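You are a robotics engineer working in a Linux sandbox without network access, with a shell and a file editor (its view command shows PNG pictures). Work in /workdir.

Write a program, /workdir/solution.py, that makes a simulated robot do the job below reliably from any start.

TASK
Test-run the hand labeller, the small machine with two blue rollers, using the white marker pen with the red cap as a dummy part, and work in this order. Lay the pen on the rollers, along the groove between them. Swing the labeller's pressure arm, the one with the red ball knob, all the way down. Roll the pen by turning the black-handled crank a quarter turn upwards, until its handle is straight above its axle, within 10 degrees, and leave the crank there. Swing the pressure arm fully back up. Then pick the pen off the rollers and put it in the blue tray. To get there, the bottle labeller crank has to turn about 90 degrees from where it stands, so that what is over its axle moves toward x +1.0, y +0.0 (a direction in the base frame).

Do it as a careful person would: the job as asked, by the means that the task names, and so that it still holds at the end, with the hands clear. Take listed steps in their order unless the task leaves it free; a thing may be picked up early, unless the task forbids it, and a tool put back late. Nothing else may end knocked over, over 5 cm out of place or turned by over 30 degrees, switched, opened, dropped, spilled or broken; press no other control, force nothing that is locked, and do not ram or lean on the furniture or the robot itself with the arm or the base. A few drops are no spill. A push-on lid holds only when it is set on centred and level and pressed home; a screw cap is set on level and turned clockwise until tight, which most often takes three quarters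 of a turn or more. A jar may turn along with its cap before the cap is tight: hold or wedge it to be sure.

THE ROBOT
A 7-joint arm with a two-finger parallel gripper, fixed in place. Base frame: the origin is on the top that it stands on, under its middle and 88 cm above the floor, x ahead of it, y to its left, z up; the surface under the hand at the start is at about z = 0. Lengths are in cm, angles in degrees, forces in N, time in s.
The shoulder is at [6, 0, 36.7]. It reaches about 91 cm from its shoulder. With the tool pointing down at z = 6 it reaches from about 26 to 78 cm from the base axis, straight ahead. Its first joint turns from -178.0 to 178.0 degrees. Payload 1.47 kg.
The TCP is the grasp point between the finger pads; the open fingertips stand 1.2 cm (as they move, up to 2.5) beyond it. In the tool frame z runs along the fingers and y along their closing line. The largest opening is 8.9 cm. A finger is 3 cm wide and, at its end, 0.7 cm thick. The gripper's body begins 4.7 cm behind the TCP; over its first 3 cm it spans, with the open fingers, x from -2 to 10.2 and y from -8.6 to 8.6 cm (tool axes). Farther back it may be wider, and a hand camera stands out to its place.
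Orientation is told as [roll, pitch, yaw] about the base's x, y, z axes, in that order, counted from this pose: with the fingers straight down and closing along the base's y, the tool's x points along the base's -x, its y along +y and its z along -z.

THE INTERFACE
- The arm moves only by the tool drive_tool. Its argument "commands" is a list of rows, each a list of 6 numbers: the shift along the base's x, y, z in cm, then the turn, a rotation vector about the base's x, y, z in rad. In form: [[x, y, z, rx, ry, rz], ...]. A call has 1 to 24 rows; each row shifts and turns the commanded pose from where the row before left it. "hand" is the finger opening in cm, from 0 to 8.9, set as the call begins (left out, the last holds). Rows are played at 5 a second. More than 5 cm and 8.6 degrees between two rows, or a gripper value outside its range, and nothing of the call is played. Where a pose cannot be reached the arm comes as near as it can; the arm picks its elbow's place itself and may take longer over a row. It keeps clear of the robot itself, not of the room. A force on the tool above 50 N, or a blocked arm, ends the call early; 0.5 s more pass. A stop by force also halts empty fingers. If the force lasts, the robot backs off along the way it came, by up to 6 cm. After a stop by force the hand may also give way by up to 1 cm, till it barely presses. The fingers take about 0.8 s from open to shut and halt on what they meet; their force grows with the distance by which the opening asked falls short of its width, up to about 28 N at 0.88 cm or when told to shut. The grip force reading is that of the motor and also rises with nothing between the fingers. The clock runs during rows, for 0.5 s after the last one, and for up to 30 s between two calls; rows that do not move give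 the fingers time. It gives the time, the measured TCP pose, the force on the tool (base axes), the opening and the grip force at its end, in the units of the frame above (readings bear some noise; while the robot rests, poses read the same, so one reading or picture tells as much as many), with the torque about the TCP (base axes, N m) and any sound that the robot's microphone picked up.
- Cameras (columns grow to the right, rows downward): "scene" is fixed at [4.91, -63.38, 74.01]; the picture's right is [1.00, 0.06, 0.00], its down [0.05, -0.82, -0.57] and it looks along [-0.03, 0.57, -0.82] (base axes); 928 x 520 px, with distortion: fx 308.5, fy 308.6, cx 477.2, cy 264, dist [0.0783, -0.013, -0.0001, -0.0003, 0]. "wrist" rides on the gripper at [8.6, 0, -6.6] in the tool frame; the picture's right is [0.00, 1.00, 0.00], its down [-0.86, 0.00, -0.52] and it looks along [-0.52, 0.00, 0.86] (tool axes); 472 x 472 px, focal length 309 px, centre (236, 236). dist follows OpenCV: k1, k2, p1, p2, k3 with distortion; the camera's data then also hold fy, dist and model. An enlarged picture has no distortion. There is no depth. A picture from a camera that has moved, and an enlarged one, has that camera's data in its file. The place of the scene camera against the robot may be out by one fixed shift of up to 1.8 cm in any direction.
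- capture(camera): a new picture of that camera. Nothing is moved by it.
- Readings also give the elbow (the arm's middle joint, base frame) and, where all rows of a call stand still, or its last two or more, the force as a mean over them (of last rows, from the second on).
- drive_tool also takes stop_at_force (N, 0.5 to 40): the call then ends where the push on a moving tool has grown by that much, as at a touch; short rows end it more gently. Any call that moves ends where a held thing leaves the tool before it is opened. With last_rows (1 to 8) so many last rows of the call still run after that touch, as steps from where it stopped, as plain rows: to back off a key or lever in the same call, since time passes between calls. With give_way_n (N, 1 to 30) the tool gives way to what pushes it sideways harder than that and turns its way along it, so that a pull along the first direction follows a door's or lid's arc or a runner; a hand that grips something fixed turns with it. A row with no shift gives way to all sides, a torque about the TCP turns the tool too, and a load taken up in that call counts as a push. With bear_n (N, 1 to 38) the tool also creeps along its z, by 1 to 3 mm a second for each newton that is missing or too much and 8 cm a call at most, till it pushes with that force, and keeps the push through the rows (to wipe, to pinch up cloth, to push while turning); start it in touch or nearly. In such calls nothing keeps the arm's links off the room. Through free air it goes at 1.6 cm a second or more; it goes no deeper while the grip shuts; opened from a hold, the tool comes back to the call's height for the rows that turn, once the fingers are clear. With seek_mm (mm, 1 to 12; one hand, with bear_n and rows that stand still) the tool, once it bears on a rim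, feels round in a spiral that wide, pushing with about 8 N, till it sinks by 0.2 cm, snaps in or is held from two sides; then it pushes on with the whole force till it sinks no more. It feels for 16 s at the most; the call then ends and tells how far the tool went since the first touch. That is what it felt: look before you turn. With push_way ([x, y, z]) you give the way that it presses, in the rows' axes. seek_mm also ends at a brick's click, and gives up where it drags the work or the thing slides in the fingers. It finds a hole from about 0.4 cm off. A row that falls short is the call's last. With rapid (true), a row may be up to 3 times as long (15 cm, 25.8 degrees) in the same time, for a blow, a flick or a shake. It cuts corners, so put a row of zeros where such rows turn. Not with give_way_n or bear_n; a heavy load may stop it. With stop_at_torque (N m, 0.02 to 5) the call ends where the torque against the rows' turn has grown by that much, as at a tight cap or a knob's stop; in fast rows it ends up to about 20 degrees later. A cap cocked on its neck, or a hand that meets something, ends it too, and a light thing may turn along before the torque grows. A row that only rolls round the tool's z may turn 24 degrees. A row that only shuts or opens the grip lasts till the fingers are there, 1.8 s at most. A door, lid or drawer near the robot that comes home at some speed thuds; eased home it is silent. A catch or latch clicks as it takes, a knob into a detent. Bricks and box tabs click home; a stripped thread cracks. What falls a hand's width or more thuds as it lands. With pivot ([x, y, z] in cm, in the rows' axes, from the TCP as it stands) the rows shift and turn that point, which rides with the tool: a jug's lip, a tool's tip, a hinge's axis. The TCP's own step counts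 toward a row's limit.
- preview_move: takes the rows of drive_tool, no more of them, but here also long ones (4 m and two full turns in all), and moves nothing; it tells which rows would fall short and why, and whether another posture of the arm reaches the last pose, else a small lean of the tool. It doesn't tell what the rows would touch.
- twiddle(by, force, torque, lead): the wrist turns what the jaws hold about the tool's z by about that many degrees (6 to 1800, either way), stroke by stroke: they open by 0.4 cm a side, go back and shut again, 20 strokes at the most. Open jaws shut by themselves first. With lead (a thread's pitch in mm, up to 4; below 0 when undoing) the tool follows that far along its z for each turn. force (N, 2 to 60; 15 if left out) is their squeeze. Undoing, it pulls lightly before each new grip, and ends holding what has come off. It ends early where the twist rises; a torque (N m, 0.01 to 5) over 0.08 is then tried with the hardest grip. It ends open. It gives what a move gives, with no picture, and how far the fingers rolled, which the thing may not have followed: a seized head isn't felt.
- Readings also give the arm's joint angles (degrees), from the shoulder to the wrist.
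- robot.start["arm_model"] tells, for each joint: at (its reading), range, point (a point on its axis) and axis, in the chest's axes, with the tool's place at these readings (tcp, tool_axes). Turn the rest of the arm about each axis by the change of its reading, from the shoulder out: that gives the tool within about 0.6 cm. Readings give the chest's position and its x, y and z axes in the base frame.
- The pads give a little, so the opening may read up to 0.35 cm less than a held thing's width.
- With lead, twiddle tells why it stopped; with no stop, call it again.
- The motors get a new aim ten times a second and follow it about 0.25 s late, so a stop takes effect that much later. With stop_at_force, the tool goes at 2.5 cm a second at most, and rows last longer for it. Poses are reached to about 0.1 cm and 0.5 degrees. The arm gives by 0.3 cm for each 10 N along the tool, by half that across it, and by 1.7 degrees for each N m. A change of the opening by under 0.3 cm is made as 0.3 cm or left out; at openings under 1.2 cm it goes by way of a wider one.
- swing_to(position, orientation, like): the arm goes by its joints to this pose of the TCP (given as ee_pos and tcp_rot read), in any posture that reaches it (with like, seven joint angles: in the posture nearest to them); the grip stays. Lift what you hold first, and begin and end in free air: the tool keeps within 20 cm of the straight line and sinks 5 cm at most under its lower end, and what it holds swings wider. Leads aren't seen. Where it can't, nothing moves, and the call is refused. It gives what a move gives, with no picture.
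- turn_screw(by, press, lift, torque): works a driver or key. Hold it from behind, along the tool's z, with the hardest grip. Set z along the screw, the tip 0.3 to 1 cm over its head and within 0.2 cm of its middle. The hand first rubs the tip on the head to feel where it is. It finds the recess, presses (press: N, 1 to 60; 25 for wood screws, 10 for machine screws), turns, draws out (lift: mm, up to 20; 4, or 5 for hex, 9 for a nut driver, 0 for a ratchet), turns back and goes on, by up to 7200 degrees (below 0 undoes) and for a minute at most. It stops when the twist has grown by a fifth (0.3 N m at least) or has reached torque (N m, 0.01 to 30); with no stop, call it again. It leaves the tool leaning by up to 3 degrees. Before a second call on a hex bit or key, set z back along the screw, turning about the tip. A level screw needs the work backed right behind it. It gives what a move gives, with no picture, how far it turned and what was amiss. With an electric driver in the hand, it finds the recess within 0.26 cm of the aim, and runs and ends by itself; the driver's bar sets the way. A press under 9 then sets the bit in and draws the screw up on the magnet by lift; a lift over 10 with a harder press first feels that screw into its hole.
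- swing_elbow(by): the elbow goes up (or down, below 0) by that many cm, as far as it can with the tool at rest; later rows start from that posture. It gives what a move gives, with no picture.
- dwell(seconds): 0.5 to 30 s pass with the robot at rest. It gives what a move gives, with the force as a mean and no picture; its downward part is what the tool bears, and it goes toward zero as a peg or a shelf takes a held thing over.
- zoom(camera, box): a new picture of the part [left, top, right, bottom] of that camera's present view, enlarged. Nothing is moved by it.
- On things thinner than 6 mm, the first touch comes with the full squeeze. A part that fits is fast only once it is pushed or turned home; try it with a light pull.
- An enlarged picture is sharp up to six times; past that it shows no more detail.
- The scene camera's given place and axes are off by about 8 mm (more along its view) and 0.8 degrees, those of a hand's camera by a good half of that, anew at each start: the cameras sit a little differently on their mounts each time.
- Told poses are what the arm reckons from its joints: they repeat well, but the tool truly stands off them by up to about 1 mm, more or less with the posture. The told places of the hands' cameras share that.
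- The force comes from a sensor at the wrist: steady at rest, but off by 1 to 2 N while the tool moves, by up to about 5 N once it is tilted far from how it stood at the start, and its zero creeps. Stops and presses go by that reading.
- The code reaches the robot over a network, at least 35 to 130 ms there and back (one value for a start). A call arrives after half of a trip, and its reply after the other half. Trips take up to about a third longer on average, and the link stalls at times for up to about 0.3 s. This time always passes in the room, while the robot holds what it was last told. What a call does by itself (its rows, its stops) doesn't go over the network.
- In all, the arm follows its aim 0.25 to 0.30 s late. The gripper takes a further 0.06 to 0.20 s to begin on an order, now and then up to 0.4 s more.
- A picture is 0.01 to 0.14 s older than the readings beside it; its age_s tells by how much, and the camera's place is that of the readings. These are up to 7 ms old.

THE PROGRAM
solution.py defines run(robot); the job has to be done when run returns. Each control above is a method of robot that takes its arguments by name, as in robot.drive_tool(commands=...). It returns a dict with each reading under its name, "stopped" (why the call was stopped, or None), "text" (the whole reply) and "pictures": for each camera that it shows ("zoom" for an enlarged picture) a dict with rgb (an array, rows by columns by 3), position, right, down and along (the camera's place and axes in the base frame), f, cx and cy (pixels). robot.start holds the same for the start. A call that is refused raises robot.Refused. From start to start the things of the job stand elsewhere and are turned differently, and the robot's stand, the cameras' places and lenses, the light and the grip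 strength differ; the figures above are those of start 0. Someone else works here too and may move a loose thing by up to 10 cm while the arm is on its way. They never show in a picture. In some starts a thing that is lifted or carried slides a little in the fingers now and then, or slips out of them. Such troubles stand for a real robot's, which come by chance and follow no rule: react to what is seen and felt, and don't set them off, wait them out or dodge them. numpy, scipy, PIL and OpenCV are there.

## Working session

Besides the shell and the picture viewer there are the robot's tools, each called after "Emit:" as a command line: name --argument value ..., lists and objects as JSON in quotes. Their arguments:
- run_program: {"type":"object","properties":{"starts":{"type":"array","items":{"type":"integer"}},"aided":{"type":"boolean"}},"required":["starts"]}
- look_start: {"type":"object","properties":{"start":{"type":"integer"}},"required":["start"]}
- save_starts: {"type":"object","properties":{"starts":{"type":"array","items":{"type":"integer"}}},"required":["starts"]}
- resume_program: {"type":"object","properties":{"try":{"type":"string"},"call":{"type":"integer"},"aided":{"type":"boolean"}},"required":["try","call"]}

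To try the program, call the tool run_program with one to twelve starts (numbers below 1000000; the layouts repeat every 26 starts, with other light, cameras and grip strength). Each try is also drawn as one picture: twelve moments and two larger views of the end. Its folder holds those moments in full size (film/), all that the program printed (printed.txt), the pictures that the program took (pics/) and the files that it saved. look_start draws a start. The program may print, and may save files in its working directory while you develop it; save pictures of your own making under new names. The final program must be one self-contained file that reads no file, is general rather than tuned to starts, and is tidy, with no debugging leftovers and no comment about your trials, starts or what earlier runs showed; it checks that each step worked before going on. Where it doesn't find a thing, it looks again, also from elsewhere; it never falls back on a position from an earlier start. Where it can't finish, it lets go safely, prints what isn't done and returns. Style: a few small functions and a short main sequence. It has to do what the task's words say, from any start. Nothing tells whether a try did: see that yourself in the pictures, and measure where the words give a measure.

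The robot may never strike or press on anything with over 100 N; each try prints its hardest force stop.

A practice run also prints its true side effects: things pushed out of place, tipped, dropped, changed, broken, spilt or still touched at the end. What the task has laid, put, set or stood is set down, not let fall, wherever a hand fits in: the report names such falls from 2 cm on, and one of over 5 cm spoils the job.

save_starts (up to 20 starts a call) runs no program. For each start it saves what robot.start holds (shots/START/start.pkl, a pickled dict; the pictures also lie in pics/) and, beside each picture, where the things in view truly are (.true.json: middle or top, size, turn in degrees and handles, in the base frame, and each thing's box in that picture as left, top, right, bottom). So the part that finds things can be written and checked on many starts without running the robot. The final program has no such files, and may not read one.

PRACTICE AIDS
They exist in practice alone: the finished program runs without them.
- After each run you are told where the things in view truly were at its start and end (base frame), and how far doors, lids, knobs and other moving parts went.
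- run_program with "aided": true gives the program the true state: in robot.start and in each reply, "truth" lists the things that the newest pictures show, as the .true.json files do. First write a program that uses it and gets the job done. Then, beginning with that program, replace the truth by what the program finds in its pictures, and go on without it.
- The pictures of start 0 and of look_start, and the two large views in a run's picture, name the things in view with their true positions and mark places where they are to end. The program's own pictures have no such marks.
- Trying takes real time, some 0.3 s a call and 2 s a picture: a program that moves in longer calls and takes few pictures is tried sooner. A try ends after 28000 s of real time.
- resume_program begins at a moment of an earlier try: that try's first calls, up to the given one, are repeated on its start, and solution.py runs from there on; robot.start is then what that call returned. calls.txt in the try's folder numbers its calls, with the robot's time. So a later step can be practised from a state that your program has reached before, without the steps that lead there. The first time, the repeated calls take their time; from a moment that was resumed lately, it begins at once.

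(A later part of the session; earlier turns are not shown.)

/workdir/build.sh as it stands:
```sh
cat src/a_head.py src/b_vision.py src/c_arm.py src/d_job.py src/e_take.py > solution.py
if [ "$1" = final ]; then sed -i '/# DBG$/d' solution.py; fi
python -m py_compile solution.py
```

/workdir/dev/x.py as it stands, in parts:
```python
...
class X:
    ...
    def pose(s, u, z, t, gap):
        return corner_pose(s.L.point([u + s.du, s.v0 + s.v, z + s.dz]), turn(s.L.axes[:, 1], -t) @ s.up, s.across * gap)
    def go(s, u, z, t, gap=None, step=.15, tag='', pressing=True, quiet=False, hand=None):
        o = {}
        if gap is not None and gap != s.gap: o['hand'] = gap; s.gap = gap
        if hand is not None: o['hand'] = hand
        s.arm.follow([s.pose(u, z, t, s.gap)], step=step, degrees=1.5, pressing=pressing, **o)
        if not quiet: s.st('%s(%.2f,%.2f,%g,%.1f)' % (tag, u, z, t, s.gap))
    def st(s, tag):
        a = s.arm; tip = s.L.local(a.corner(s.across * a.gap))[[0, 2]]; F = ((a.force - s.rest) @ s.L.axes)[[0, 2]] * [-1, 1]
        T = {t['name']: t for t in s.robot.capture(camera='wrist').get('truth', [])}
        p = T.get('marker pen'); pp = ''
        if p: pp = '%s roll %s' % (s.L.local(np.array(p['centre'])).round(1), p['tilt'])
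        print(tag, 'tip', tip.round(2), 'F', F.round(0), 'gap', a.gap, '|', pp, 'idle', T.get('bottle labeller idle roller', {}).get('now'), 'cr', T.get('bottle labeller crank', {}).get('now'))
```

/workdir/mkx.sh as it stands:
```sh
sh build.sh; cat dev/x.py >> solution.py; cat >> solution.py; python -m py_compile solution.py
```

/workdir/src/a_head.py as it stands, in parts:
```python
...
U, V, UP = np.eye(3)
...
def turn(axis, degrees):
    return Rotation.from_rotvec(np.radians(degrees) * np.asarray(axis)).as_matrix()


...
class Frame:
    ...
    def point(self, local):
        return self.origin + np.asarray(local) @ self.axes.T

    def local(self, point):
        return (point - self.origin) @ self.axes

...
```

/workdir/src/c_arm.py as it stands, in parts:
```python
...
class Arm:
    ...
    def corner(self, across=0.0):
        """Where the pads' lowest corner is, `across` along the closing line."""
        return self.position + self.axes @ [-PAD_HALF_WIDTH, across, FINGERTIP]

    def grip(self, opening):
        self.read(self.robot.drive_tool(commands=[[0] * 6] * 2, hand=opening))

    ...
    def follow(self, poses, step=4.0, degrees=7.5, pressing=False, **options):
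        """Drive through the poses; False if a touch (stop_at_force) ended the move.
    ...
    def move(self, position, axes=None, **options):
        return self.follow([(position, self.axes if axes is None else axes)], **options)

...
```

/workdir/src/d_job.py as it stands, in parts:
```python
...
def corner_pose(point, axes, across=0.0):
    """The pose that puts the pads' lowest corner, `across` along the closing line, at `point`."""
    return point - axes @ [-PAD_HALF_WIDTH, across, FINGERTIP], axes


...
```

```bash
cd /workdir && sh mkx.sh <<'E'
def run(robot):
    x = X(robot, 2)
    x.go(-1.0, 8.0, 0.5, 1.9); x.rest = x.arm.force
    x.go(-1.0, 7.3, .5); x.go(-1.0, 7.05, .5)
    x.go(-.9, 7.05, .5, 2.2); x.go(-.8, 7.05, .5, 2.5);
    x.go(-.8, 8, .5); x.go(-.8, 8, .5, 1.7); x.go(-.8, 7.0, .5)
    x.go(-.55, 7.0, .5); x.go(-.45, 7.0, .5, 2.0); x.go(-.4, 7.0, .5, 2.3); x.go(-.35, 7.0, 1.5, 2.6)
    print(x.arm.reply['tcp_rot'])
    x.go(-.05, 7.3, 6)
    x.go(.15, 7.35, 7)
    x.arm.grip(0); x.st('closed')
    x.arm.move(x.arm.position + 2.5 * UP, step=.7); x.st('lifted')
E
```

```text
(no output)
```

Emit:
resume_program --try "041_start2" --call 110 --aided true

```text
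start 2: the program ran to its end; ended at 206 s after 33 calls; force stops 0; side effects: none; picture: runs/043_start2/film.png
truly, at the start (base frame, cm): marker pen middle [46.1, 43.9, 0.9], turned -25.0 degrees; bottle labeller rollers top [40.0, 57.0, 6.7], turned 0.0 degrees; bottle labeller pressure arm middle [40.0, 64.2, 20.6], turned to -0.0 degrees (shut 0.0, open 85.0); bottle labeller crank middle [43.8, 54.0, 6.0], turned to 90.0 degrees (shut 0.0, open 360.0); catch tray middle [85.0, -3.4, 2.5], turned -22.0 degrees; vial crimper lever middle [17.4, 52.8, 30.0], turned to -0.0 degrees (shut 0.0, open 70.0); vial crimper ram middle [11.0, 54.5, 16.6], slid to -0.0 (shut 0.0, open 4.5); bottle cap middle [21.0, 20.0, 9.3], turned -115.0 degrees; bottle cap middle [30.0, 28.0, 9.3], turned 29.0 degrees; uncrimped vial middle [4.8, 27.3, 3.2], turned -69.0 degrees; desiccant canister middle [16.5, 35.8, 1.0], turned -17.0 degrees; desiccant canister middle [20.9, 36.1, 1.0], turned -72.0 degrees; uncrimped vial middle [-0.9, 27.3, 3.2], turned -138.0 degrees; pill bottle middle [21.0, 20.0, 4.9], turned -115.0 degrees; uncrimped vial middle [4.6, 20.7, 3.2], turned -76.0 degrees; pill bottle middle [30.0, 28.0, 4.9], turned 29.0 degrees
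truly, at the end (base frame, cm): marker pen middle [40.2, 57.0, 6.6], turned -180.0 degrees; bottle labeller rollers top [40.0, 57.0, 6.7], turned 0.0 degrees; bottle labeller pressure arm middle [40.0, 64.2, 20.6], turned to -0.0 degrees (shut 0.0, open 85.0); bottle labeller crank middle [43.8, 54.9, 6.9], turned to 179.3 degrees (shut 0.0, open 360.0); catch tray middle [85.0, -3.4, 2.5], turned -22.0 degrees; bottle labeller idle roller middle [40.0, 59.1, 6.0], turned to -123.3 degrees (shut 0.0, open 360.0); label roll middle [40.0, 71.5, 5.0], turned -126.0 degrees; desiccant canister middle [25.4, 36.0, 1.0], turned 106.0 degrees; vial crimper lever middle [17.4, 52.8, 30.0], turned to -0.0 degrees (shut 0.0, open 70.0); vial crimper ram middle [11.0, 54.5, 16.6], slid to -0.0 (shut 0.0, open 4.5); syrup filler stroke dial middle [66.9, 70.5, 9.0], turned to 90.0 degrees (shut 0.0, open 180.0); desiccant canister middle [20.9, 36.1, 1.0], turned -72.0 degrees; bottle cap middle [30.0, 28.0, 9.3], turned 29.0 degrees; pill bottle middle [30.0, 28.0, 4.9], turned 29.0 degrees; pill bottle middle [39.0, 20.0, 4.9], turned 50.0 degrees; bottle cap middle [21.0, 20.0, 9.3], turned -115.0 degrees
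truly, parts that move: bottle labeller pressure arm turns from 0 (shut) to 85 (open) degrees: -0 at the start, -0 to -0 on the way, -0 at the end; bottle labeller crank turns from 0 (shut) to 360 (open) degrees: 90 at the start, 90 to 182.2 on the way, 179.3 at the end; vial crimper lever turns from 0 (shut) to 70 (open) degrees: -0 at the start, -0 to -0 on the way, -0 at the end; vial crimper ram slides from 0 (shut) to 45 (open) mm: -0 at the start, -0 to -0 on the way, -0 at the end; bottle labeller idle roller turns from 0 (shut) to 360 (open) degrees: -64.1 at the start, -143.7 to -63.9 on the way, -123.3 at the end; syrup filler stroke dial turns from 0 (shut) to 180 (open) degrees: 90 at the start, 90 to 90 on the way, 90 at the end
(-1.00,8.00,0.5,1.9) tip [-0.97  7.94] F [-1.  0.] gap 1.84 | [0.  0.  6.7] roll 73 idle -64.1 cr 182.1
(-1.00,7.30,0.5,1.9) tip [-0.95  7.37] F [1. 2.] gap 1.84 | [0.  0.  6.7] roll 73 idle -64.1 cr 182.1
(-1.00,7.05,0.5,1.9) tip [-0.91  7.34] F [2. 5.] gap 1.84 | [0.  0.  6.7] roll 73 idle -63.9 cr 182.1
(-0.90,7.05,0.5,2.2) tip [-0.86  7.3 ] F [2. 6.] gap 2.2 | [0.  0.  6.7] roll 75 idle -68.1 cr 182.2
(-0.80,7.05,0.5,2.5) tip [-0.77  7.29] F [1. 5.] gap 2.56 | [0.  0.  6.7] roll 70 idle -77.7 cr 182.2
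(-0.80,8.00,0.5,2.5) tip [-0.81  7.96] F [ 0. -0.] gap 2.48 | [0.  0.  6.7] roll 73 idle -94.3 cr 182.2
(-0.80,8.00,0.5,1.7) tip [-0.78  7.96] F [ 0. -0.] gap 1.69 | [0.  0.  6.7] roll 73 idle -94.3 cr 182.2
(-0.80,7.00,0.5,1.7) tip [-0.75  7.29] F [2. 4.] gap 1.69 | [0.  0.  6.7] roll 73 idle -94.1 cr 182.2
(-0.55,7.00,0.5,1.7) tip [-0.64  7.26] F [5. 6.] gap 1.76 | [0.  0.  6.6] roll 74 idle -93.0 cr 182.2
(-0.45,7.00,0.5,2.0) tip [-0.71  7.23] F [6. 5.] gap 2.16 | [0.  0.  6.6] roll 73 idle -95.0 cr 182.2
(-0.40,7.00,0.5,2.3) tip [-0.59  7.39] F [6. 7.] gap 2.45 | [0.  0.  6.7] roll 69 idle -118.7 cr 182.1
(-0.35,7.00,1.5,2.6) tip [-0.6   7.39] F [6. 8.] gap 2.77 | [ 0.  -0.1  6.7] roll 66 idle -143.7 cr 182.0
[-1.5, 0.0, -179.9]
(-0.05,7.30,6,2.6) tip [-0.55  7.41] F [7. 6.] gap 2.77 | [ 0.  -0.1  6.7] roll 67 idle -142.9 cr 182.0
(0.15,7.35,7,2.6) tip [-0.53  7.41] F [10.  5.] gap 2.84 | [ 0.  -0.1  6.7] roll 69 idle -141.8 cr 182.0
closed tip [1.42 7.5 ] F [ 0. -0.] gap 0.0 | [-0.1 -0.1  6.6] roll 90 idle -123.3 cr 179.3
lifted tip [1.41 9.99] F [0. 0.] gap 0.0 | [-0.1 -0.1  6.6] roll 90 idle -123.3 cr 179.3
```

```bash
cd /workdir && sh mkx.sh <<'E'
def run(robot):
    x = X(robot, 2, v=-3.7)
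    x.go(-.85, 8.2, 0.5, 1.8, step=1, quiet=True); x.rest = x.arm.force
    x.go(-.85, 7.0, .5, step=.3)
    x.go(-.55, 7.0, .5); x.go(-.45, 7.0, .5, 2.1); x.go(-.4, 7.0, .7, 2.4); x.go(-.35, 7.0, 1.5, 2.7)
    x.go(-.1, 7.3, 6)
    x.go(.15, 7.35, 7)
    x.arm.grip(0); x.st('closed')
    x.arm.move(x.arm.position + 2.5 * UP, step=.7); x.st('lifted')
E
```

```text
(no output)
```

Emit:
resume_program --try "041_start2" --call 110 --aided true

```text
start 2: the program ran to its end; ended at 196 s after 20 calls; force stops 0; side effects: none; picture: runs/044_start2/film.png
truly, at the start (base frame, cm): marker pen middle [46.1, 43.9, 0.9], turned -25.0 degrees; bottle labeller rollers top [40.0, 57.0, 6.7], turned 0.0 degrees; bottle labeller pressure arm middle [40.0, 64.2, 20.6], turned to -0.0 degrees (shut 0.0, open 85.0); bottle labeller crank middle [43.8, 54.0, 6.0], turned to 90.0 degrees (shut 0.0, open 360.0); catch tray middle [85.0, -3.4, 2.5], turned -22.0 degrees; vial crimper lever middle [17.4, 52.8, 30.0], turned to -0.0 degrees (shut 0.0, open 70.0); vial crimper ram middle [11.0, 54.5, 16.6], slid to -0.0 (shut 0.0, open 4.5); bottle cap middle [21.0, 20.0, 9.3], turned -115.0 degrees; bottle cap middle [30.0, 28.0, 9.3], turned 29.0 degrees; uncrimped vial middle [4.8, 27.3, 3.2], turned -69.0 degrees; desiccant canister middle [16.5, 35.8, 1.0], turned -17.0 degrees; desiccant canister middle [20.9, 36.1, 1.0], turned -72.0 degrees; uncrimped vial middle [-0.9, 27.3, 3.2], turned -138.0 degrees; pill bottle middle [21.0, 20.0, 4.9], turned -115.0 degrees; uncrimped vial middle [4.6, 20.7, 3.2], turned -76.0 degrees; pill bottle middle [30.0, 28.0, 4.9], turned 29.0 degrees
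truly, at the end (base frame, cm): marker pen middle [40.2, 57.0, 6.6], turned -180.0 degrees; bottle labeller rollers top [40.0, 57.0, 6.7], turned 0.0 degrees; bottle labeller pressure arm middle [40.0, 64.2, 20.6], turned to -0.0 degrees (shut 0.0, open 85.0); bottle labeller crank middle [43.8, 54.9, 6.9], turned to 179.9 degrees (shut 0.0, open 360.0); catch tray middle [85.0, -3.4, 2.5], turned -22.0 degrees; bottle labeller idle roller middle [40.0, 59.1, 6.0], turned to -94.0 degrees (shut 0.0, open 360.0); label roll middle [40.0, 71.5, 5.0], turned -126.0 degrees; syrup filler stroke dial middle [66.9, 70.5, 9.0], turned to 90.0 degrees (shut 0.0, open 180.0); desiccant canister middle [25.4, 36.0, 1.0], turned 106.0 degrees; vial crimper lever middle [17.4, 52.8, 30.0], turned to -0.0 degrees (shut 0.0, open 70.0); vial crimper ram middle [11.0, 54.5, 16.6], slid to -0.0 (shut 0.0, open 4.5); bottle cap middle [30.0, 28.0, 9.3], turned 29.0 degrees; desiccant canister middle [20.9, 36.1, 1.0], turned -72.0 degrees; pill bottle middle [30.0, 28.0, 4.9], turned 29.0 degrees; desiccant canister middle [16.5, 35.8, 1.0], turned -17.0 degrees; pill bottle middle [39.0, 20.0, 4.9], turned 50.0 degrees
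truly, parts that move: bottle labeller pressure arm turns from 0 (shut) to 85 (open) degrees: -0 at the start, -0 to -0 on the way, -0 at the end; bottle labeller crank turns from 0 (shut) to 360 (open) degrees: 90 at the start, 90 to 182.1 on the way, 179.9 at the end; vial crimper lever turns from 0 (shut) to 70 (open) degrees: -0 at the start, -0 to -0 on the way, -0 at the end; vial crimper ram slides from 0 (shut) to 45 (open) mm: -0 at the start, -0 to -0 on the way, -0 at the end; bottle labeller idle roller turns from 0 (shut) to 360 (open) degrees: -64.1 at the start, -116.4 to -62.3 on the way, -94 at the end; syrup filler stroke dial turns from 0 (shut) to 180 (open) degrees: 90 at the start, 90 to 90 on the way, 90 at the end; syrup filler lever turns from 0 (shut) to 60 (open) degrees: -0 at the start, -0 to -0 on the way, -0 at the end
(-0.85,7.00,0.5,1.8) tip [-0.7   7.29] F [1. 4.] gap 1.73 | [0.  0.  6.7] roll 74 idle -63.1 cr 182.1
(-0.55,7.00,0.5,1.8) tip [-0.69  7.24] F [5. 5.] gap 1.87 | [0.  0.  6.7] roll 74 idle -62.3 cr 182.1
(-0.45,7.00,0.5,2.1) tip [-0.69  7.23] F [5. 5.] gap 2.23 | [0.  0.  6.6] roll 72 idle -65.4 cr 182.1
(-0.40,7.00,0.7,2.4) tip [-0.5   7.41] F [4. 7.] gap 2.48 | [0.  0.  6.7] roll 72 idle -102.5 cr 182.1
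(-0.35,7.00,1.5,2.7) tip [-0.51  7.36] F [5. 7.] gap 2.84 | [ 0.  -0.1  6.7] roll 67 idle -116.3 cr 182.0
(-0.10,7.30,6,2.7) tip [-0.5   7.37] F [7. 5.] gap 2.88 | [ 0.  -0.1  6.7] roll 67 idle -116.4 cr 182.0
(0.15,7.35,7,2.7) tip [-0.49  7.37] F [10.  6.] gap 2.92 | [ 0.  -0.1  6.7] roll 68 idle -116.3 cr 182.0
closed tip [1.5  7.37] F [0. 0.] gap 0.0 | [-0.1 -0.1  6.6] roll 109 idle -94.0 cr 179.9
lifted tip [1.46 9.89] F [-0.  0.] gap 0.0 | [-0.1 -0.1  6.6] roll 109 idle -94.0 cr 179.9
```

```bash
cd /workdir && python -c "import mujoco" 2>&1 | tail -1; cat >> dev/x.py <<'E'
    def finish(s, back=True):
        s.arm.grip(0); ok = s.arm.gap > 1.3; s.st('== closed ' + ('OK' if ok else 'FAIL'))
        s.arm.move(s.arm.position + 2.0 * UP, step=.7); s.gap = 0
        if ok and back:
            s.go(-.85, 9.0, 3, step=1, pressing=False, quiet=True) if False else None
            s.arm.follow([s.pose(-.83, 9.0, 3, 1.66), s.pose(-.83, 7.35, 3, 1.66)], step=.5, degrees=3)
            s.arm.grip(2.3); s.gap = 2.3
        return ok
    def ready(s, u, t, gap):
        s.go(u, 8.3, t, gap, step=1, pressing=False, quiet=True); s.arm.move(*s.arm.aim); s.rest = s.arm.force
E
sh mkx.sh <<'E'
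def run(robot):
    x = X(robot, 2)
    x.ready(-.9, 2, 2.3); x.go(-.9, 7.2, 2, quiet=True); x.go(-.2, 7.3, 2, quiet=True); x.finish()
    for t, z, u in ((1.5, 6.8, -.4), (1.5, 6.8, -.4), (1.5, 6.8, -.4)):
        x.ready(-.9, t, 2.2)
        x.go(-.9, z, t, step=.3)
        x.go(u, z, t); x.go(u + .05, z, t, 2.5); x.go(u + .1, z, t, 2.8)
        x.go(-.1, 7.3, 6)
        x.finish()
E
```

```text
(no output)
```

Emit:
resume_program --try "041_start2" --call 110 --aided true

```text
start 2: the program crashed; ended at 219 s after 38 calls; force stops 0; side effects: labeller idler was changed; picture: runs/045_start2/film.png
truly, at the start (base frame, cm): marker pen middle [46.1, 43.9, 0.9], turned -25.0 degrees; bottle labeller rollers top [40.0, 57.0, 6.7], turned 0.0 degrees; bottle labeller pressure arm middle [40.0, 64.2, 20.6], turned to -0.0 degrees (shut 0.0, open 85.0); bottle labeller crank middle [43.8, 54.0, 6.0], turned to 90.0 degrees (shut 0.0, open 360.0); catch tray middle [85.0, -3.4, 2.5], turned -22.0 degrees; vial crimper lever middle [17.4, 52.8, 30.0], turned to -0.0 degrees (shut 0.0, open 70.0); vial crimper ram middle [11.0, 54.5, 16.6], slid to -0.0 (shut 0.0, open 4.5); bottle cap middle [21.0, 20.0, 9.3], turned -115.0 degrees; bottle cap middle [30.0, 28.0, 9.3], turned 29.0 degrees; uncrimped vial middle [4.8, 27.3, 3.2], turned -69.0 degrees; desiccant canister middle [16.5, 35.8, 1.0], turned -17.0 degrees; desiccant canister middle [20.9, 36.1, 1.0], turned -72.0 degrees; uncrimped vial middle [-0.9, 27.3, 3.2], turned -138.0 degrees; pill bottle middle [21.0, 20.0, 4.9], turned -115.0 degrees; uncrimped vial middle [4.6, 20.7, 3.2], turned -76.0 degrees; pill bottle middle [30.0, 28.0, 4.9], turned 29.0 degrees
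truly, at the end (base frame, cm): marker pen middle [40.4, 57.1, 6.6], turned -180.0 degrees; bottle labeller rollers top [40.0, 57.0, 6.7], turned 0.0 degrees; bottle labeller pressure arm middle [40.0, 64.2, 20.6], turned to -0.0 degrees (shut 0.0, open 85.0); bottle labeller crank middle [43.8, 54.9, 6.9], turned to 179.1 degrees (shut 0.0, open 360.0); catch tray middle [85.0, -3.4, 2.5], turned -22.0 degrees; bottle labeller idle roller middle [40.0, 59.1, 6.0], turned to -154.8 degrees (shut 0.0, open 360.0); label roll middle [40.0, 71.5, 5.0], turned -126.0 degrees; desiccant canister middle [25.4, 36.0, 1.0], turned 106.0 degrees; vial crimper lever middle [17.4, 52.8, 30.0], turned to -0.0 degrees (shut 0.0, open 70.0); vial crimper ram middle [11.0, 54.5, 16.6], slid to -0.0 (shut 0.0, open 4.5); syrup filler stroke dial middle [66.9, 70.5, 9.0], turned to 90.0 degrees (shut 0.0, open 180.0); desiccant canister middle [20.9, 36.1, 1.0], turned -72.0 degrees; bottle cap middle [30.0, 28.0, 9.3], turned 29.0 degrees; pill bottle middle [30.0, 28.0, 4.9], turned 29.0 degrees; pill bottle middle [39.0, 20.0, 4.9], turned 50.0 degrees; bottle cap middle [21.0, 20.0, 9.3], turned -115.0 degrees
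truly, parts that move: bottle labeller pressure arm turns from 0 (shut) to 85 (open) degrees: -0 at the start, -0 to -0 on the way, -0 at the end; bottle labeller crank turns from 0 (shut) to 360 (open) degrees: 90 at the start, 90 to 182.1 on the way, 179.1 at the end; vial crimper lever turns from 0 (shut) to 70 (open) degrees: -0 at the start, -0 to -0 on the way, -0 at the end; vial crimper ram slides from 0 (shut) to 45 (open) mm: -0 at the start, -0 to -0 on the way, -0 at the end; bottle labeller idle roller turns from 0 (shut) to 360 (open) degrees: -64.1 at the start, -154.8 to -61.8 on the way, -154.8 at the end; syrup filler stroke dial turns from 0 (shut) to 180 (open) degrees: 90 at the start, 90 to 90 on the way, 90 at the end
== closed FAIL tip [1.07 7.52] F [-1.  3.] gap 0.0 | [-0.1 -0.1  6.6] roll 96 idle -68.4 cr 180.7
(-0.90,6.80,1.5,2.2) tip [-0.69  7.26] F [1. 7.] gap 2.23 | [-0.1 -0.1  6.6] roll 94 idle -63.3 cr 180.7
(-0.40,6.80,1.5,2.2) tip [-0.71  7.21] F [8. 9.] gap 2.41 | [-0.1 -0.1  6.6] roll 94 idle -61.8 cr 180.7
(-0.35,6.80,1.5,2.5) tip [-0.58  7.42] F [ 9. 12.] gap 2.74 | [ 0.  -0.1  6.8] roll 76 idle -94.3 cr 180.7
(-0.30,6.80,1.5,2.8) tip [-0.53  7.36] F [ 9. 11.] gap 2.95 | [ 0.  -0.2  6.6] roll 76 idle -99.5 cr 180.5
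(-0.10,7.30,6,2.8) tip [-0.45  7.37] F [6. 4.] gap 2.92 | [ 0.  -0.2  6.6] roll 77 idle -97.6 cr 180.5
== closed FAIL tip [1.3  7.37] F [-0.  0.] gap 0.0 | [-0.1 -0.2  6.7] roll 108 idle -86.4 cr 179.2
(-0.90,6.80,1.5,2.2) tip [-0.67  7.29] F [1. 7.] gap 2.23 | [-0.1 -0.2  6.6] roll 107 idle -91.3 cr 179.2
(-0.40,6.80,1.5,2.2) tip [-0.68  7.28] F [ 8. 10.] gap 2.41 | [-0.1 -0.3  6.6] roll 109 idle -90.1 cr 179.2
(-0.35,6.80,1.5,2.5) tip [-0.55  7.37] F [ 7. 11.] gap 2.63 | [-0.1 -0.3  6.6] roll 103 idle -101.7 cr 179.1
(-0.30,6.80,1.5,2.8) tip [-0.56  7.29] F [7. 9.] gap 3.02 | [ 0.  -0.3  6.8] roll 79 idle -129.6 cr 179.1
(-0.10,7.30,6,2.8) tip [-0.55  7.26] F [7. 3.] gap 2.92 | [ 0.  -0.3  6.8] roll 78 idle -129.4 cr 179.1
== closed OK tip [-0.57  7.28] F [22. 10.] gap 1.44 | [ 0.  -0.3  6.8] roll 79 idle -129.0 cr 179.1
   stop: stopped in row 4: the held thing left the tool; the commanded pose is now the measured one [40.03 58.05 11.82] [ 0.1 -0.3  0. ]
Traceback (most recent call last):
  File "solution.py", line 974, in run
    x.finish()
    ~~~~~~~~^^
  File "solution.py", line 958, in finish
    s.arm.move(s.arm.position + 2.0 * UP, step=.7); s.gap = 0
    ~~~~~~~~~~^^^^^^^^^^^^^^^^^^^^^^^^^^^^^^^^^^^^
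  File "solution.py", line 454, in move
    return self.follow([(position, self.axes if axes is None else axes)], **options)
           ~~~~~~~~~~~^^^^^^^^^^^^^^^^^^^^^^^^^^^^^^^^^^^^^^^^^^^^^^^^^^^^^^^^^^^^^^
  File "solution.py", line 447, in follow
    raise Dropped("what was held left the fingers")
<run_path>.Dropped: what was held left the fingers
```

```bash
cd /workdir && cat >> dev/x.py <<'E'
    def opose(s, u, z, t):
        axes = turn(s.L.axes[:, 1], -t) @ s.up
        return s.L.point([u + s.du, s.v0 + s.v, z + s.dz]) - axes @ s.ocorner(s.gap), axes
    def ocorner(s, gap):
        a = np.arcsin((gap / 2 - .774) / 5.7)
        return np.array([-1.5, -s.across * (gap + 1.4), 2.5 - 5.7 * (1 - np.cos(a))])
    def ogo(s, u, z, t, step=.15, pressing=True, quiet=False, **o):
        s.arm.follow([s.opose(u, z, t)], step=step, degrees=1.5 if step < .9 else 6, pressing=pressing, **o)
        if not quiet:
            a = s.arm; print('o', s.L.local(a.position + a.axes @ s.ocorner(a.gap))[[0, 2]].round(2), end=' '); s.st('(%.2f,%.2f,%g)' % (u, z, t))
E
sh mkx.sh <<'E'
def run(robot):
    x = X(robot, 2)
    x.go(-4, 10, 2, step=2, quiet=True, pressing=False); x.gap = 6.0
    x.ogo(-1.1, 9.0, -17, step=2, hand=6.0, pressing=False, quiet=True)
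    x.ogo(-1.1, 8.0, -17, step=.5, pressing=False); x.rest = x.arm.force
    robot.zoom(camera='wrist', box=[100, 100, 372, 372])
    x.ogo(-1.1, 6.8, -17); x.ogo(-.7, 6.65, -17); x.ogo(-.3, 6.65, -17)
    x.ogo(-.2, 7.0, -15); x.ogo(-.1, 7.2, -12); x.ogo(.2, 7.4, -8)
    x.ogo(.9, 7.6, -3); x.ogo(1.6, 7.7, 0); x.ogo(2.0, 7.7, 2)
    x.ogo(0, 10, 0, step=1)
E
```

```text
(no output)
```

Emit:
resume_program --try "041_start2" --call 110 --aided true

```text
start 2: the program ran to its end; ended at 200 s after 26 calls; force stops 0; side effects: none; picture: runs/046_start2/film.png
truly, at the start (base frame, cm): marker pen middle [46.1, 43.9, 0.9], turned -25.0 degrees; bottle labeller rollers top [40.0, 57.0, 6.7], turned 0.0 degrees; bottle labeller pressure arm middle [40.0, 64.2, 20.6], turned to -0.0 degrees (shut 0.0, open 85.0); bottle labeller crank middle [43.8, 54.0, 6.0], turned to 90.0 degrees (shut 0.0, open 360.0); catch tray middle [85.0, -3.4, 2.5], turned -22.0 degrees; vial crimper lever middle [17.4, 52.8, 30.0], turned to -0.0 degrees (shut 0.0, open 70.0); vial crimper ram middle [11.0, 54.5, 16.6], slid to -0.0 (shut 0.0, open 4.5); bottle cap middle [21.0, 20.0, 9.3], turned -115.0 degrees; bottle cap middle [30.0, 28.0, 9.3], turned 29.0 degrees; uncrimped vial middle [4.8, 27.3, 3.2], turned -69.0 degrees; desiccant canister middle [16.5, 35.8, 1.0], turned -17.0 degrees; desiccant canister middle [20.9, 36.1, 1.0], turned -72.0 degrees; uncrimped vial middle [-0.9, 27.3, 3.2], turned -138.0 degrees; pill bottle middle [21.0, 20.0, 4.9], turned -115.0 degrees; uncrimped vial middle [4.6, 20.7, 3.2], turned -76.0 degrees; pill bottle middle [30.0, 28.0, 4.9], turned 29.0 degrees
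truly, at the end (base frame, cm): marker pen middle [40.2, 57.0, 6.7], turned -180.0 degrees; bottle labeller rollers top [40.0, 57.0, 6.7], turned 0.0 degrees; bottle labeller pressure arm middle [40.0, 64.2, 20.6], turned to 0.0 degrees (shut 0.0, open 85.0); bottle labeller crank middle [43.8, 54.9, 6.9], turned to 181.9 degrees (shut 0.0, open 360.0); catch tray middle [85.0, -3.4, 2.5], turned -22.0 degrees; bottle labeller idle roller middle [40.0, 59.1, 6.0], turned to -62.3 degrees (shut 0.0, open 360.0); label roll middle [40.0, 71.5, 5.0], turned -126.0 degrees; desiccant canister middle [25.4, 36.0, 1.0], turned 106.0 degrees; bottle cap middle [30.0, 28.0, 9.3], turned 29.0 degrees; desiccant canister middle [20.9, 36.1, 1.0], turned -72.0 degrees; pill bottle middle [30.0, 28.0, 4.9], turned 29.0 degrees; vial crimper lever middle [17.4, 52.8, 30.0], turned to -0.0 degrees (shut 0.0, open 70.0); vial crimper ram middle [11.0, 54.5, 16.6], slid to -0.0 (shut 0.0, open 4.5); syrup filler stroke dial middle [66.9, 70.5, 9.0], turned to 90.0 degrees (shut 0.0, open 180.0); pill bottle middle [39.0, 20.0, 4.9], turned 50.0 degrees; bottle cap middle [21.0, 20.0, 9.3], turned -115.0 degrees
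truly, parts that move: bottle labeller pressure arm turns from 0 (shut) to 85 (open) degrees: -0 at the start, -0 to -0 on the way, 0 at the end; bottle labeller crank turns from 0 (shut) to 360 (open) degrees: 90 at the start, 90 to 182.1 on the way, 181.9 at the end; vial crimper lever turns from 0 (shut) to 70 (open) degrees: -0 at the start, -0 to -0 on the way, -0 at the end; vial crimper ram slides from 0 (shut) to 45 (open) mm: -0 at the start, -0 to -0 on the way, -0 at the end; bottle labeller idle roller turns from 0 (shut) to 360 (open) degrees: -64.1 at the start, -67.2 to -59 on the way, -62.3 at the end; syrup filler stroke dial turns from 0 (shut) to 180 (open) degrees: 90 at the start, 90 to 90 on the way, 90 at the end
o [-1.17  7.96] (-1.10,8.00,-17) tip [-7.68  9.53] F [-0.  0.] gap 5.98 | [0.  0.  6.7] roll 73 idle -64.1 cr 182.1
o [-0.87  7.13] (-1.10,6.80,-17) tip [-7.43  8.62] F [-0.  4.] gap 6.01 | [0.  0.  6.7] roll 73 idle -64.2 cr 182.0
o [-0.53  6.98] (-0.70,6.65,-17) tip [-7.09  8.47] F [-0.  4.] gap 6.01 | [0.  0.  6.7] roll 73 idle -64.1 cr 182.0
o [-0.23  6.83] (-0.30,6.65,-17) tip [-6.82  8.35] F [1. 3.] gap 6.05 | [0.  0.  6.7] roll 73 idle -64.1 cr 182.0
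o [-0.3   7.08] (-0.20,7.00,-15) tip [-6.86  8.38] F [1. 2.] gap 5.98 | [0.  0.  6.7] roll 73 idle -64.2 cr 182.0
o [-0.19  7.18] (-0.10,7.20,-12) tip [-6.81  8.16] F [2. 1.] gap 5.98 | [0.  0.  6.7] roll 76 idle -67.2 cr 181.9
o [0.18 7.51] (0.20,7.40,-8) tip [-6.49  8.04] F [1. 2.] gap 5.98 | [-0.1 -0.1  6.7] roll 94 idle -59.9 cr 181.9
o [0.89 7.68] (0.90,7.60,-3) tip [-5.8   7.59] F [1. 2.] gap 5.98 | [-0.1 -0.1  6.7] roll 100 idle -59.0 cr 181.9
o [1.55 7.72] (1.60,7.70,0) tip [-5.13  7.26] F [-0. -0.] gap 5.98 | [-0.1 -0.1  6.7] roll 98 idle -62.3 cr 181.9
o [1.97 7.67] (2.00,7.70,2) tip [-4.69  6.99] F [0. 0.] gap 5.98 | [-0.1 -0.1  6.7] roll 98 idle -62.3 cr 181.9
o [-0.03 10.04] (0.00,10.00,0) tip [-6.71  9.6 ] F [-0. -0.] gap 5.98 | [-0.1 -0.1  6.7] roll 98 idle -62.3 cr 181.9
```

```bash
cd /workdir && for r in 020 026 027 028 029 030 031 032 033 034 035 036 037 038; do echo "== $r $(wc -l < runs/${r}_start0/printed.txt) $(tail -1 runs/${r}_start0/calls.txt)"; tail -2 runs/${r}_start0/printed.txt | cut -c1-200; done; cut -c1-120 runs/020_start0/printed.txt | head -14; echo; cut -c1-170 runs/010_start0/printed.txt | head -24
```

```text
== 020 13 108 126.1 s capture
[0.2, 0.4, 0.6] [56.8, -40.1, 6.9] 156 [5.4, 8.3] 90.0 crank 234.5 idle -114.5
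[-0.2, 0.3, 0.2] [56.8, -40.1, 6.9] 156 [5.4, 8.3] 90.0 crank 234.5 idle -114.5
== 026 5 78 105.5 s capture
pen z6.9 c158 cr178.1 id-202.5
pen z6.9 c158 cr178.1 id-202.5
== 027 13 297 410.5 s drive_tool
OK   3.0 2 (0, 0) 10 8 (-1.09,7.21) t2.3 F[-0.6 7.4] g3.03 | (-0.66,6.97) t1.8 F[-10.5 8.2] g3.26 | (-0.62,7.00) t7.4 F[-7.6 4.5] g3.16 | n5 | (-0.30,7.54) t17.6 F[-4.0 2.7] g3.09 | (0.07,7.57) t20.5 
FAIL 3.0 2 (0, 0) 10 2.5 (-1.21,7.21) t2.0 F[0.4 2.8] g3.03 | (-0.66,7.17) t1.7 F[-9.1 4.5] g3.16 | (-0.59,7.27) t7.1 F[-8.3 5.2] g3.16 | n8 | (-0.37,7.41) t27.6 F[-4.0 3.7] g3.09 | (-0.36,7.44) t30.0
== 028 11 130 168.0 s drive_tool
35 0 3 p [56.93, -36.88, 11.0] F [0.0, -0.9, 0.8] gap 2.92 gf 0  [0.14, 0.0, -0.02] [-21.2, 41.9, -10.2, 101.6, -52.9, 30.3, 107.3]
45 0 3 p [54.88, -39.93, 12.83] F [0.1, -1.1, 1.1] gap 2.96 gf 0  [0.25, 0.0, -0.01] [-13.8, 42.1, -19.8, 102.9, -61.5, 31.9, 121.6]
== 029 20 73 99.1 s drive_tool
Refused: no such method
== 030 8 191 245.9 s dwell
FAIL 2.93 0 (0, 0) (0, 0, 0) seat(-0.73,7.06) t6.4 F[-6.4 8.2] g2.99 | (-0.70,7.11) t2.3 F[-3.7 8.8] g2.99 pen z6.8 c5 cr178.1 id-66.4 | (-0.73,7.04) t2.6 F[-10.6 14.5] g3.13 | (-0.73,7.00) t3.5 F[-12
FAIL 2.93 -1.5 (0, 0) (0, 0, 0) seat(-0.70,7.05) t6.5 F[-5.8 7.1] g3.03 | (-0.73,7.06) t2.5 F[-6.0 9.4] g3.09 pen z6.8 c10 cr178.2 id-69.5 | (-0.71,7.05) t2.4 F[-12.6 14.4] g3.20 | (-0.71,7.01) t3.5 F
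== 031 12 246 299.7 s dwell
FAIL 3.0 2 6 4.5 6 -1.5 (0, 0) pen z6.7 c74 cr178.2 id-460.4|(-1.15,7.23) t1.9 F[-1.5 3.7] g2.99|(-0.75,7.16) t1.5 F[-6.0 5.7] g3.09 pen z6.7 c67 cr178.1 id-473.8|tilt(-0.75,7.13) t5.4 F[-4.0 3.5] g3.
FAIL 3.0 2 6 4.5 10 -1.5 (0.2, 0) pen z6.6 c91 cr178.1 id-453.8|(-0.84,7.18) t2.3 F[-0.4 3.9] g2.99|(-0.67,7.06) t1.6 F[-9.6 7.8] g3.16 pen z6.6 c91 cr178.1 id-455.1|tilt(-0.70,7.11) t5.3 F[-4.2 2.8] 
== 032 1 131 170.5 s drive_tool
170.5
== 033 1 161 208.2 s drive_tool
208.2
== 034 1 192 246.9 s drive_tool
246.9
== 035 1 146 189.2 s drive_tool
189.2
== 036 1 141 476.5 s dwell
476.5
== 037 57 89 114.7 s drive_tool
grasp [ 49.54 -34.76   5.13] 0.0 [-0.2 -0.1  1.3]
Not done: the pen could not be picked up
== 038 42 37 46.4 s drive_tool
    raise Dropped("what was held left the fingers")
<run_path>.Dropped: what was held left the fingers
[-2.7, 0.1, 0.1] [56.9, -40.1, 7.0] 111 [5.5, 8.4] 90.0 crank 182.8 idle -83.8
[-3.1, -0.7, 0.6] [56.9, -40.1, 6.9] 124 [5.4, 8.4] 90.0 crank 190.6 idle -92.9
[-3.0, 0.4, 0.3] [56.9, -40.1, 6.9] 135 [5.4, 8.3] 90.0 crank 198.1 idle -98.4
[-3.8, -0.1, 0.2] [56.9, -40.1, 6.8] 138 [5.4, 8.3] 90.0 crank 205.6 idle -99.6
[-3.0, -0.4, -0.1] [56.9, -40.1, 6.9] 138 [5.4, 8.4] 90.0 crank 213.2 idle -100.2
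[-3.8, 0.2, 0.5] [56.9, -40.1, 6.9] 149 [5.5, 8.4] 90.0 crank 220.4 idle -110.3
[-4.1, -0.2, 0.5] [56.8, -40.1, 6.9] 155 [5.5, 8.3] 90.0 crank 224.8 idle -112.9
[-4.0, 0.5, 0.4] [56.8, -40.1, 6.9] 155 [5.5, 8.3] 90.0 crank 230.2 idle -113.2
[-4.2, -0.2, 0.8] [56.8, -40.1, 6.9] 156 [5.5, 8.3] 90.0 crank 232.3 idle -113.8
[-2.8, 0.6, 0.6] [56.8, -40.1, 6.9] 156 [5.4, 8.3] 90.0 crank 233.6 idle -114.2
[0.1, 0.2, -0.1] [56.8, -40.1, 6.9] 156 [5.4, 8.3] 90.0 crank 234.5 idle -114.5
[0.2, 0.4, 0.6] [56.8, -40.1, 6.9] 156 [5.4, 8.3] 90.0 crank 234.5 idle -114.5
[-0.2, 0.3, 0.2] [56.8, -40.1, 6.9] 156 [5.4, 8.3] 90.0 crank 234.5 idle -114.5

-- 4.3 10.0 1.3
p [57.06, -35.71, 10.09] F [0.1, 0.3, 0.4] gap 1.22 gf 0 
p [57.1, -35.77, 10.3] F [-0.5, -0.5, 1.9] gap 0.00 gf 23  the held thing left th
p [57.12, -35.78, 11.78] F [0.0, -0.2, -0.2] gap 0.00 gf 23 
up [{'centre': [57.0, -40.1, 6.9], 'yaw': 90.0, 'tilt': 72, 'foot_top_z': [5.5, 8.2]}]
p [57.11, -35.76, 11.77] F [0.2, -0.2, -0.1] gap 0.00 gf 23 
later [{'centre': [57.0, -40.1, 6.9], 'yaw': 90.0, 'tilt': 72, 'foot_top_z': [5.5, 8.2]}]
back [{'centre': [57.0, -40.1, 6.9], 'yaw': 90.0, 'tilt': 72, 'foot_top_z': [5.5, 8.2]}]
-- 4.3 9.75 1.3
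p [57.12, -35.76, 10.1] F [-0.3, 0.0, 0.6] gap 1.29 gf 0 
p [57.17, -35.84, 10.25] F [-0.2, -0.4, 3.4] gap 0.00 gf 22 
p [57.07, -35.8, 10.77] F [0.1, -0.2, 0.2] gap 0.00 gf 22  the held thing left th
up [{'centre': [57.0, -40.1, 6.9], 'yaw': 90.0, 'tilt': 65, 'foot_top_z': [5.5, 8.3]}]
p [57.07, -35.78, 10.77] F [0.0, -0.4, 0.1] gap 0.00 gf 23 
later [{'centre': [57.0, -40.1, 6.9], 'yaw': 90.0, 'tilt': 65, 'foot_top_z': [5.5, 8.3]}]
back [{'centre': [57.0, -40.1, 6.9], 'yaw': 90.0, 'tilt': 65, 'foot_top_z': [5.5, 8.3]}]
-- 4.3 9.5 1.3
p [56.98, -35.71, 9.7] F [-1.8, 1.4, 2.9] gap 1.33 gf 1 
p [57.02, -35.79, 10.08] F [-3.8, 1.4, 9.3] gap 0.37 gf 25 
p [56.93, -35.65, 11.48] F [0.5, 0.0, -0.4] gap 0.37 gf 26 
up [{'centre': [56.9, -40.0, 8.3], 'yaw': 90.0, 'tilt': 75, 'foot_top_z': [7.1, 9.6]}]
p [56.94, -35.65, 11.47] F [-0.1, 0.1, 0.0] gap 0.00 gf 22 
later [{'centre': [57.1, -39.9, 6.8], 'yaw': 90.0, 'tilt': 23, 'foot_top_z': [5.5, 8.2]}]
back [{'centre': [57.1, -39.9, 6.8], 'yaw': 90.0, 'tilt': 23, 'foot_top_z': [5.5, 8.2]}]
```

```bash
cd /workdir && cat >> dev/x.py <<'E'
    def s(s):
        a = s.arm; tip = s.L.local(a.corner(s.across * a.gap))[[0, 2]]; F = ((a.force - s.rest) @ s.L.axes)[[0, 2]] * [-1, 1]
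        return '(%.2f,%.2f)F%.0f,%.0f' % (*tip, *F)
    def t(s):
        T = {t['name']: t for t in s.robot.capture(camera='wrist').get('truth', [])}
        p = T.get('marker pen'); c = s.L.local(np.array(p['centre']))
        return 'pen(%.1f,%.1f)r%d i%.0f' % (c[0], c[2], p['tilt'], T.get('bottle labeller idle roller', {}).get('now', 0))
    def trial(s, name, steps, carry=((-.15, 7.3, 6), (.15, 7.4, 8))):
        s.ready(steps[0][0], steps[0][2], steps[0][3]); out = [name]
        for st in steps:
            s.go(*st, quiet=True, step=.3 if st is steps[0] else .15); out.append(s.s())
        out.append(s.t())
        for st in carry: s.go(*st, quiet=True)
        out += ['>', s.s(), s.t()]
        s.go(-.9, 7.6, 6, quiet=True, step=.2)
        print(' '.join(out))
E
sh mkx.sh <<'E'
def run(robot):
    x = X(robot, 1); print(x.t())
    def B(t, z, u): return [(-.9, z, t, 2.3), (u, z, t), (u + .1, z, t, 2.65), (u + .2, z, t, 3.0)]
    for t, z, u in ((2, 6.95, -.5), (2, 6.95, -.3), (2, 6.7, -.5), (1, 6.95, -.5), (3, 6.95, -.5), (3, 6.7, -.3), (2, 7.1, -.5), (2, 6.95, -.5)):
        x.trial('B%g,%g,%g' % (t, z, u), B(t, z, u))
    for z, u in ((6.85, -.25), (6.85, -.45)):
        x.trial('A%g,%g' % (z, u), [(-1.15, z, 2, 3.0), (u, z, 2)])
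E
```

```text
(no output)
```

Emit:
resume_program --try "040_start1" --call 83 --aided true

```text
start 1: the program ran to its end; ended at 274 s after 108 calls; force stops 0; side effects: labeller idler was changed; picture: runs/047_start1/film.png
truly, at the start (base frame, cm): marker pen middle [34.3, -43.0, 0.9], turned 123.0 degrees; bottle labeller rollers top [57.0, -40.0, 6.7], turned -90.0 degrees; bottle labeller pressure arm middle [64.2, -40.0, 20.6], turned to -0.0 degrees (shut 0.0, open 85.0); bottle labeller crank middle [54.0, -43.8, 6.0], turned to 90.0 degrees (shut 0.0, open 360.0); catch tray middle [17.9, -77.8, 2.5], turned 162.0 degrees; bottle cap middle [28.0, -30.0, 9.3], turned -61.0 degrees; pill bottle middle [20.0, -39.0, 4.9], turned -40.0 degrees; vial crimper lever middle [52.8, -17.4, 30.0], turned to -0.0 degrees (shut 0.0, open 70.0); bottle cap middle [20.0, -21.0, 9.3], turned 155.0 degrees; pill bottle middle [28.0, -30.0, 4.9], turned -61.0 degrees; pill bottle middle [20.0, -21.0, 4.9], turned 155.0 degrees
truly, at the end (base frame, cm): marker pen middle [56.9, -40.2, 6.9], turned 90.0 degrees; bottle labeller rollers top [57.0, -40.0, 6.7], turned -90.0 degrees; bottle labeller pressure arm middle [64.2, -40.0, 20.6], turned to -0.0 degrees (shut 0.0, open 85.0); bottle labeller crank middle [54.9, -43.8, 6.9], turned to 180.0 degrees (shut 0.0, open 360.0); catch tray middle [17.9, -77.8, 2.5], turned 162.0 degrees; bottle labeller idle roller middle [59.1, -40.0, 6.0], turned to -557.5 degrees (shut 0.0, open 360.0); label roll middle [71.5, -40.0, 5.0], turned 144.0 degrees; syrup filler stroke dial middle [70.5, -66.9, 9.0], turned to 90.0 degrees (shut 0.0, open 180.0); vial crimper ram middle [54.5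, -11.0, 16.6], slid to -0.0 (shut 0.0, open 4.5); vial crimper lever middle [52.8, -17.4, 30.0], turned to -0.0 degrees (shut 0.0, open 70.0); bottle cap middle [28.0, -30.0, 9.3], turned -61.0 degrees; pill bottle middle [28.0, -30.0, 4.9], turned -61.0 degrees; pill bottle middle [20.0, -39.0, 4.9], turned -40.0 degrees; bottle cap middle [20.0, -21.0, 9.3], turned 155.0 degrees; pill bottle middle [20.0, -21.0, 4.9], turned 155.0 degrees
truly, parts that move: bottle labeller pressure arm turns from 0 (shut) to 85 (open) degrees: -0 at the start, -0 to 85 on the way, -0 at the end; bottle labeller crank turns from 0 (shut) to 360 (open) degrees: 90 at the start, 90 to 180.3 on the way, 180 at the end; vial crimper lever turns from 0 (shut) to 70 (open) degrees: -0 at the start, -0 to -0 on the way, -0 at the end; bottle labeller idle roller turns from 0 (shut) to 360 (open) degrees: 0 at the start, -565.1 to 0 on the way, -557.5 at the end; vial crimper ram slides from 0 (shut) to 45 (open) mm: -0 at the start, -0 to -0 on the way, -0 at the end; syrup filler stroke dial turns from 0 (shut) to 180 (open) degrees: 90 at the start, 90 to 90 on the way, 90 at the end; syrup filler lever turns from 0 (shut) to 60 (open) degrees: -0 at the start, -0 to -0 on the way, -0 at the end
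pen(-0.1,6.8)r157 i-122
B2,6.95,-0.5 (-0.76,7.25)F1,4 (-0.62,7.25)F5,6 (-0.67,7.22)F7,6 (-0.57,7.18)F9,8 pen(-0.1,6.8)r154 i-127 > (0.02,7.59)F4,4 pen(-0.1,6.9)r104 i-96
B2,6.95,-0.3 (-0.75,7.20)F1,5 (-0.71,7.17)F9,8 (-0.56,7.18)F9,8 (-0.68,7.07)F13,8 pen(-0.1,6.9)r102 i-99 > (-0.44,7.53)F10,6 pen(0.1,7.2)r92 i-108
B2,6.7,-0.5 (-0.68,7.26)F0,8 (-0.63,7.23)F5,9 (-0.63,7.23)F10,12 (-0.77,7.08)F11,10 pen(-0.1,6.9)r116 i-128 > (-0.42,7.47)F8,5 pen(-0.0,7.1)r99 i-128
B1,6.95,-0.5 (-0.80,7.26)F0,5 (-0.69,7.22)F4,6 (-0.77,7.15)F7,6 (-0.73,7.12)F16,8 pen(-0.1,6.8)r107 i-127 > (0.06,7.62)F3,4 pen(0.1,6.9)r51 i-93
B3,6.95,-0.5 (-0.84,7.23)F1,4 (-0.67,7.18)F4,5 (-0.63,7.15)F5,6 (-0.61,7.18)F8,7 pen(0.2,7.3)r80 i-134 > (0.09,7.35)F-0,-0 pen(0.7,7.9)r176 i-251
B3,6.7,-0.3 (-0.78,7.14)F1,8 (-0.78,7.13)F11,11 (-0.64,7.14)F11,11 (-0.66,7.05)F12,10 pen(-0.1,6.8)r161 i-214 > (-0.50,7.36)F10,5 pen(-0.0,7.0)r153 i-221
B2,7.1,-0.5 (-0.82,7.24)F0,3 (-0.65,7.28)F3,4 (-0.63,7.26)F4,4 (-0.60,7.24)F9,6 pen(-0.0,7.0)r177 i-252 > (0.14,7.34)F-0,-0 pen(1.0,8.0)r54 i-414
B2,6.95,-0.5 (-0.86,7.26)F1,4 (-0.62,7.30)F5,7 (-0.65,7.27)F5,6 (-0.61,7.05)F7,5 pen(0.2,7.3)r60 i-467 > (0.07,7.41)F-0,-0 pen(0.8,8.0)r104 i-540
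A6.85,-0.25 (-0.98,7.25)F1,6 (-0.66,7.08)F13,6 pen(-0.0,7.1)r109 i-519 > (-0.33,7.60)F10,6 pen(0.3,7.5)r105 i-536
A6.85,-0.45 (-0.97,7.26)F0,5 (-0.67,7.11)F5,7 pen(-0.0,7.0)r129 i-544 > (-0.33,7.63)F10,7 pen(0.3,7.5)r124 i-565
```

```bash
cd /workdir && python - <<'E'
from PIL import Image
import glob
fs=sorted(glob.glob('runs/047_start1/pics/*wrist.png'))[-20:]
sel=[fs[i] for i in (2,3,8,9,16,17)]
W=Image.new('RGB',(260*6,480))
for i,f in enumerate(sel): W.paste(Image.open(f).crop((150,70,330,402)).resize((260,480),Image.LANCZOS),(260*i,0))
W.save('pics/m0.png')
E
```

```text
(no output)
```

View /workdir/pics/m0.png

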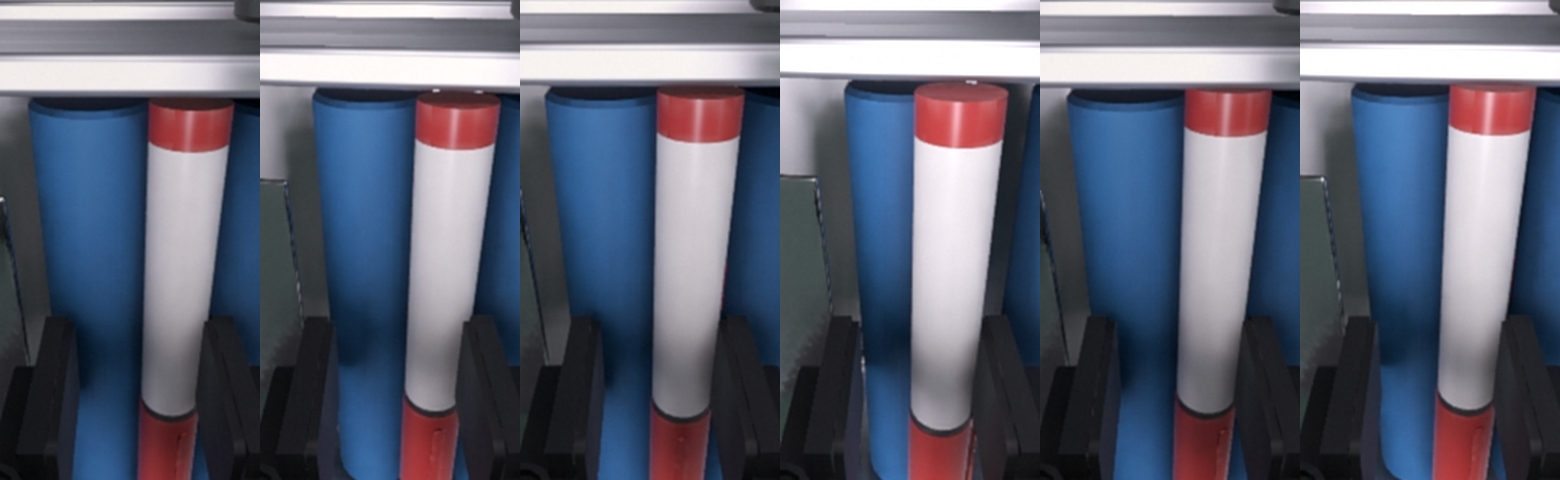

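```bash
cd /workdir && cat >> dev/x.py <<'E'
    k = 0.0
    def pose(s, u, z, t, gap):
        return corner_pose(s.L.point([u + s.du, s.v0 + s.v + s.k * min(max(0, u + .7), .6), z + s.dz]), turn(s.L.axes[:, 1], -t) @ s.up, s.across * gap)
    def s(s):
        a = s.arm; tip = s.L.local(a.corner(s.across * a.gap)) - [0, s.v0 + s.v, 0]; F = ((a.force - s.rest) @ s.L.axes) * [-1, 1, 1]
        return '(%.2f,%.2f,%.2f)F%.0f,%.0f,%.0f' % (*tip, *F)
    def t(s):
        T = {t['name']: t for t in s.robot.capture(camera='wrist').get('truth', [])}
        p = T.get('marker pen'); c = s.L.local(np.array(p['centre']))
        return 'pen(%.1f,%.1f,%.1f)r%d i%.0f' % (*c, p['tilt'], T.get('bottle labeller idle roller', {}).get('now', 0))
E
sh mkx.sh <<'E'
def run(robot):
    x = X(robot, 1); print(x.t())
    def B(t, z, u): return [(-.9, z, t, 2.3), (u, z, t), (u + .1, z, t, 2.65), (u + .2, z, t, 3.0)]
    for k in (.4, .7):
        x.k = k
        for z, u in ((6.85, -.25), (6.85, -.45)):
            x.trial('k%g A%g,%g' % (k, z, u), [(-1.15, z, 2.3, 3.0), (u, z, 2.3)])
        for t, z, u in ((3, 6.95, -.5), (3, 6.7, -.3)):
            x.trial('B%g,%g,%g' % (t, z, u), B(t, z, u))
        x.trial('no drag', [(-1.1, 6.8, 5, 3.0), (-.3, 6.7, 5)])
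E
```

```text
(no output)
```

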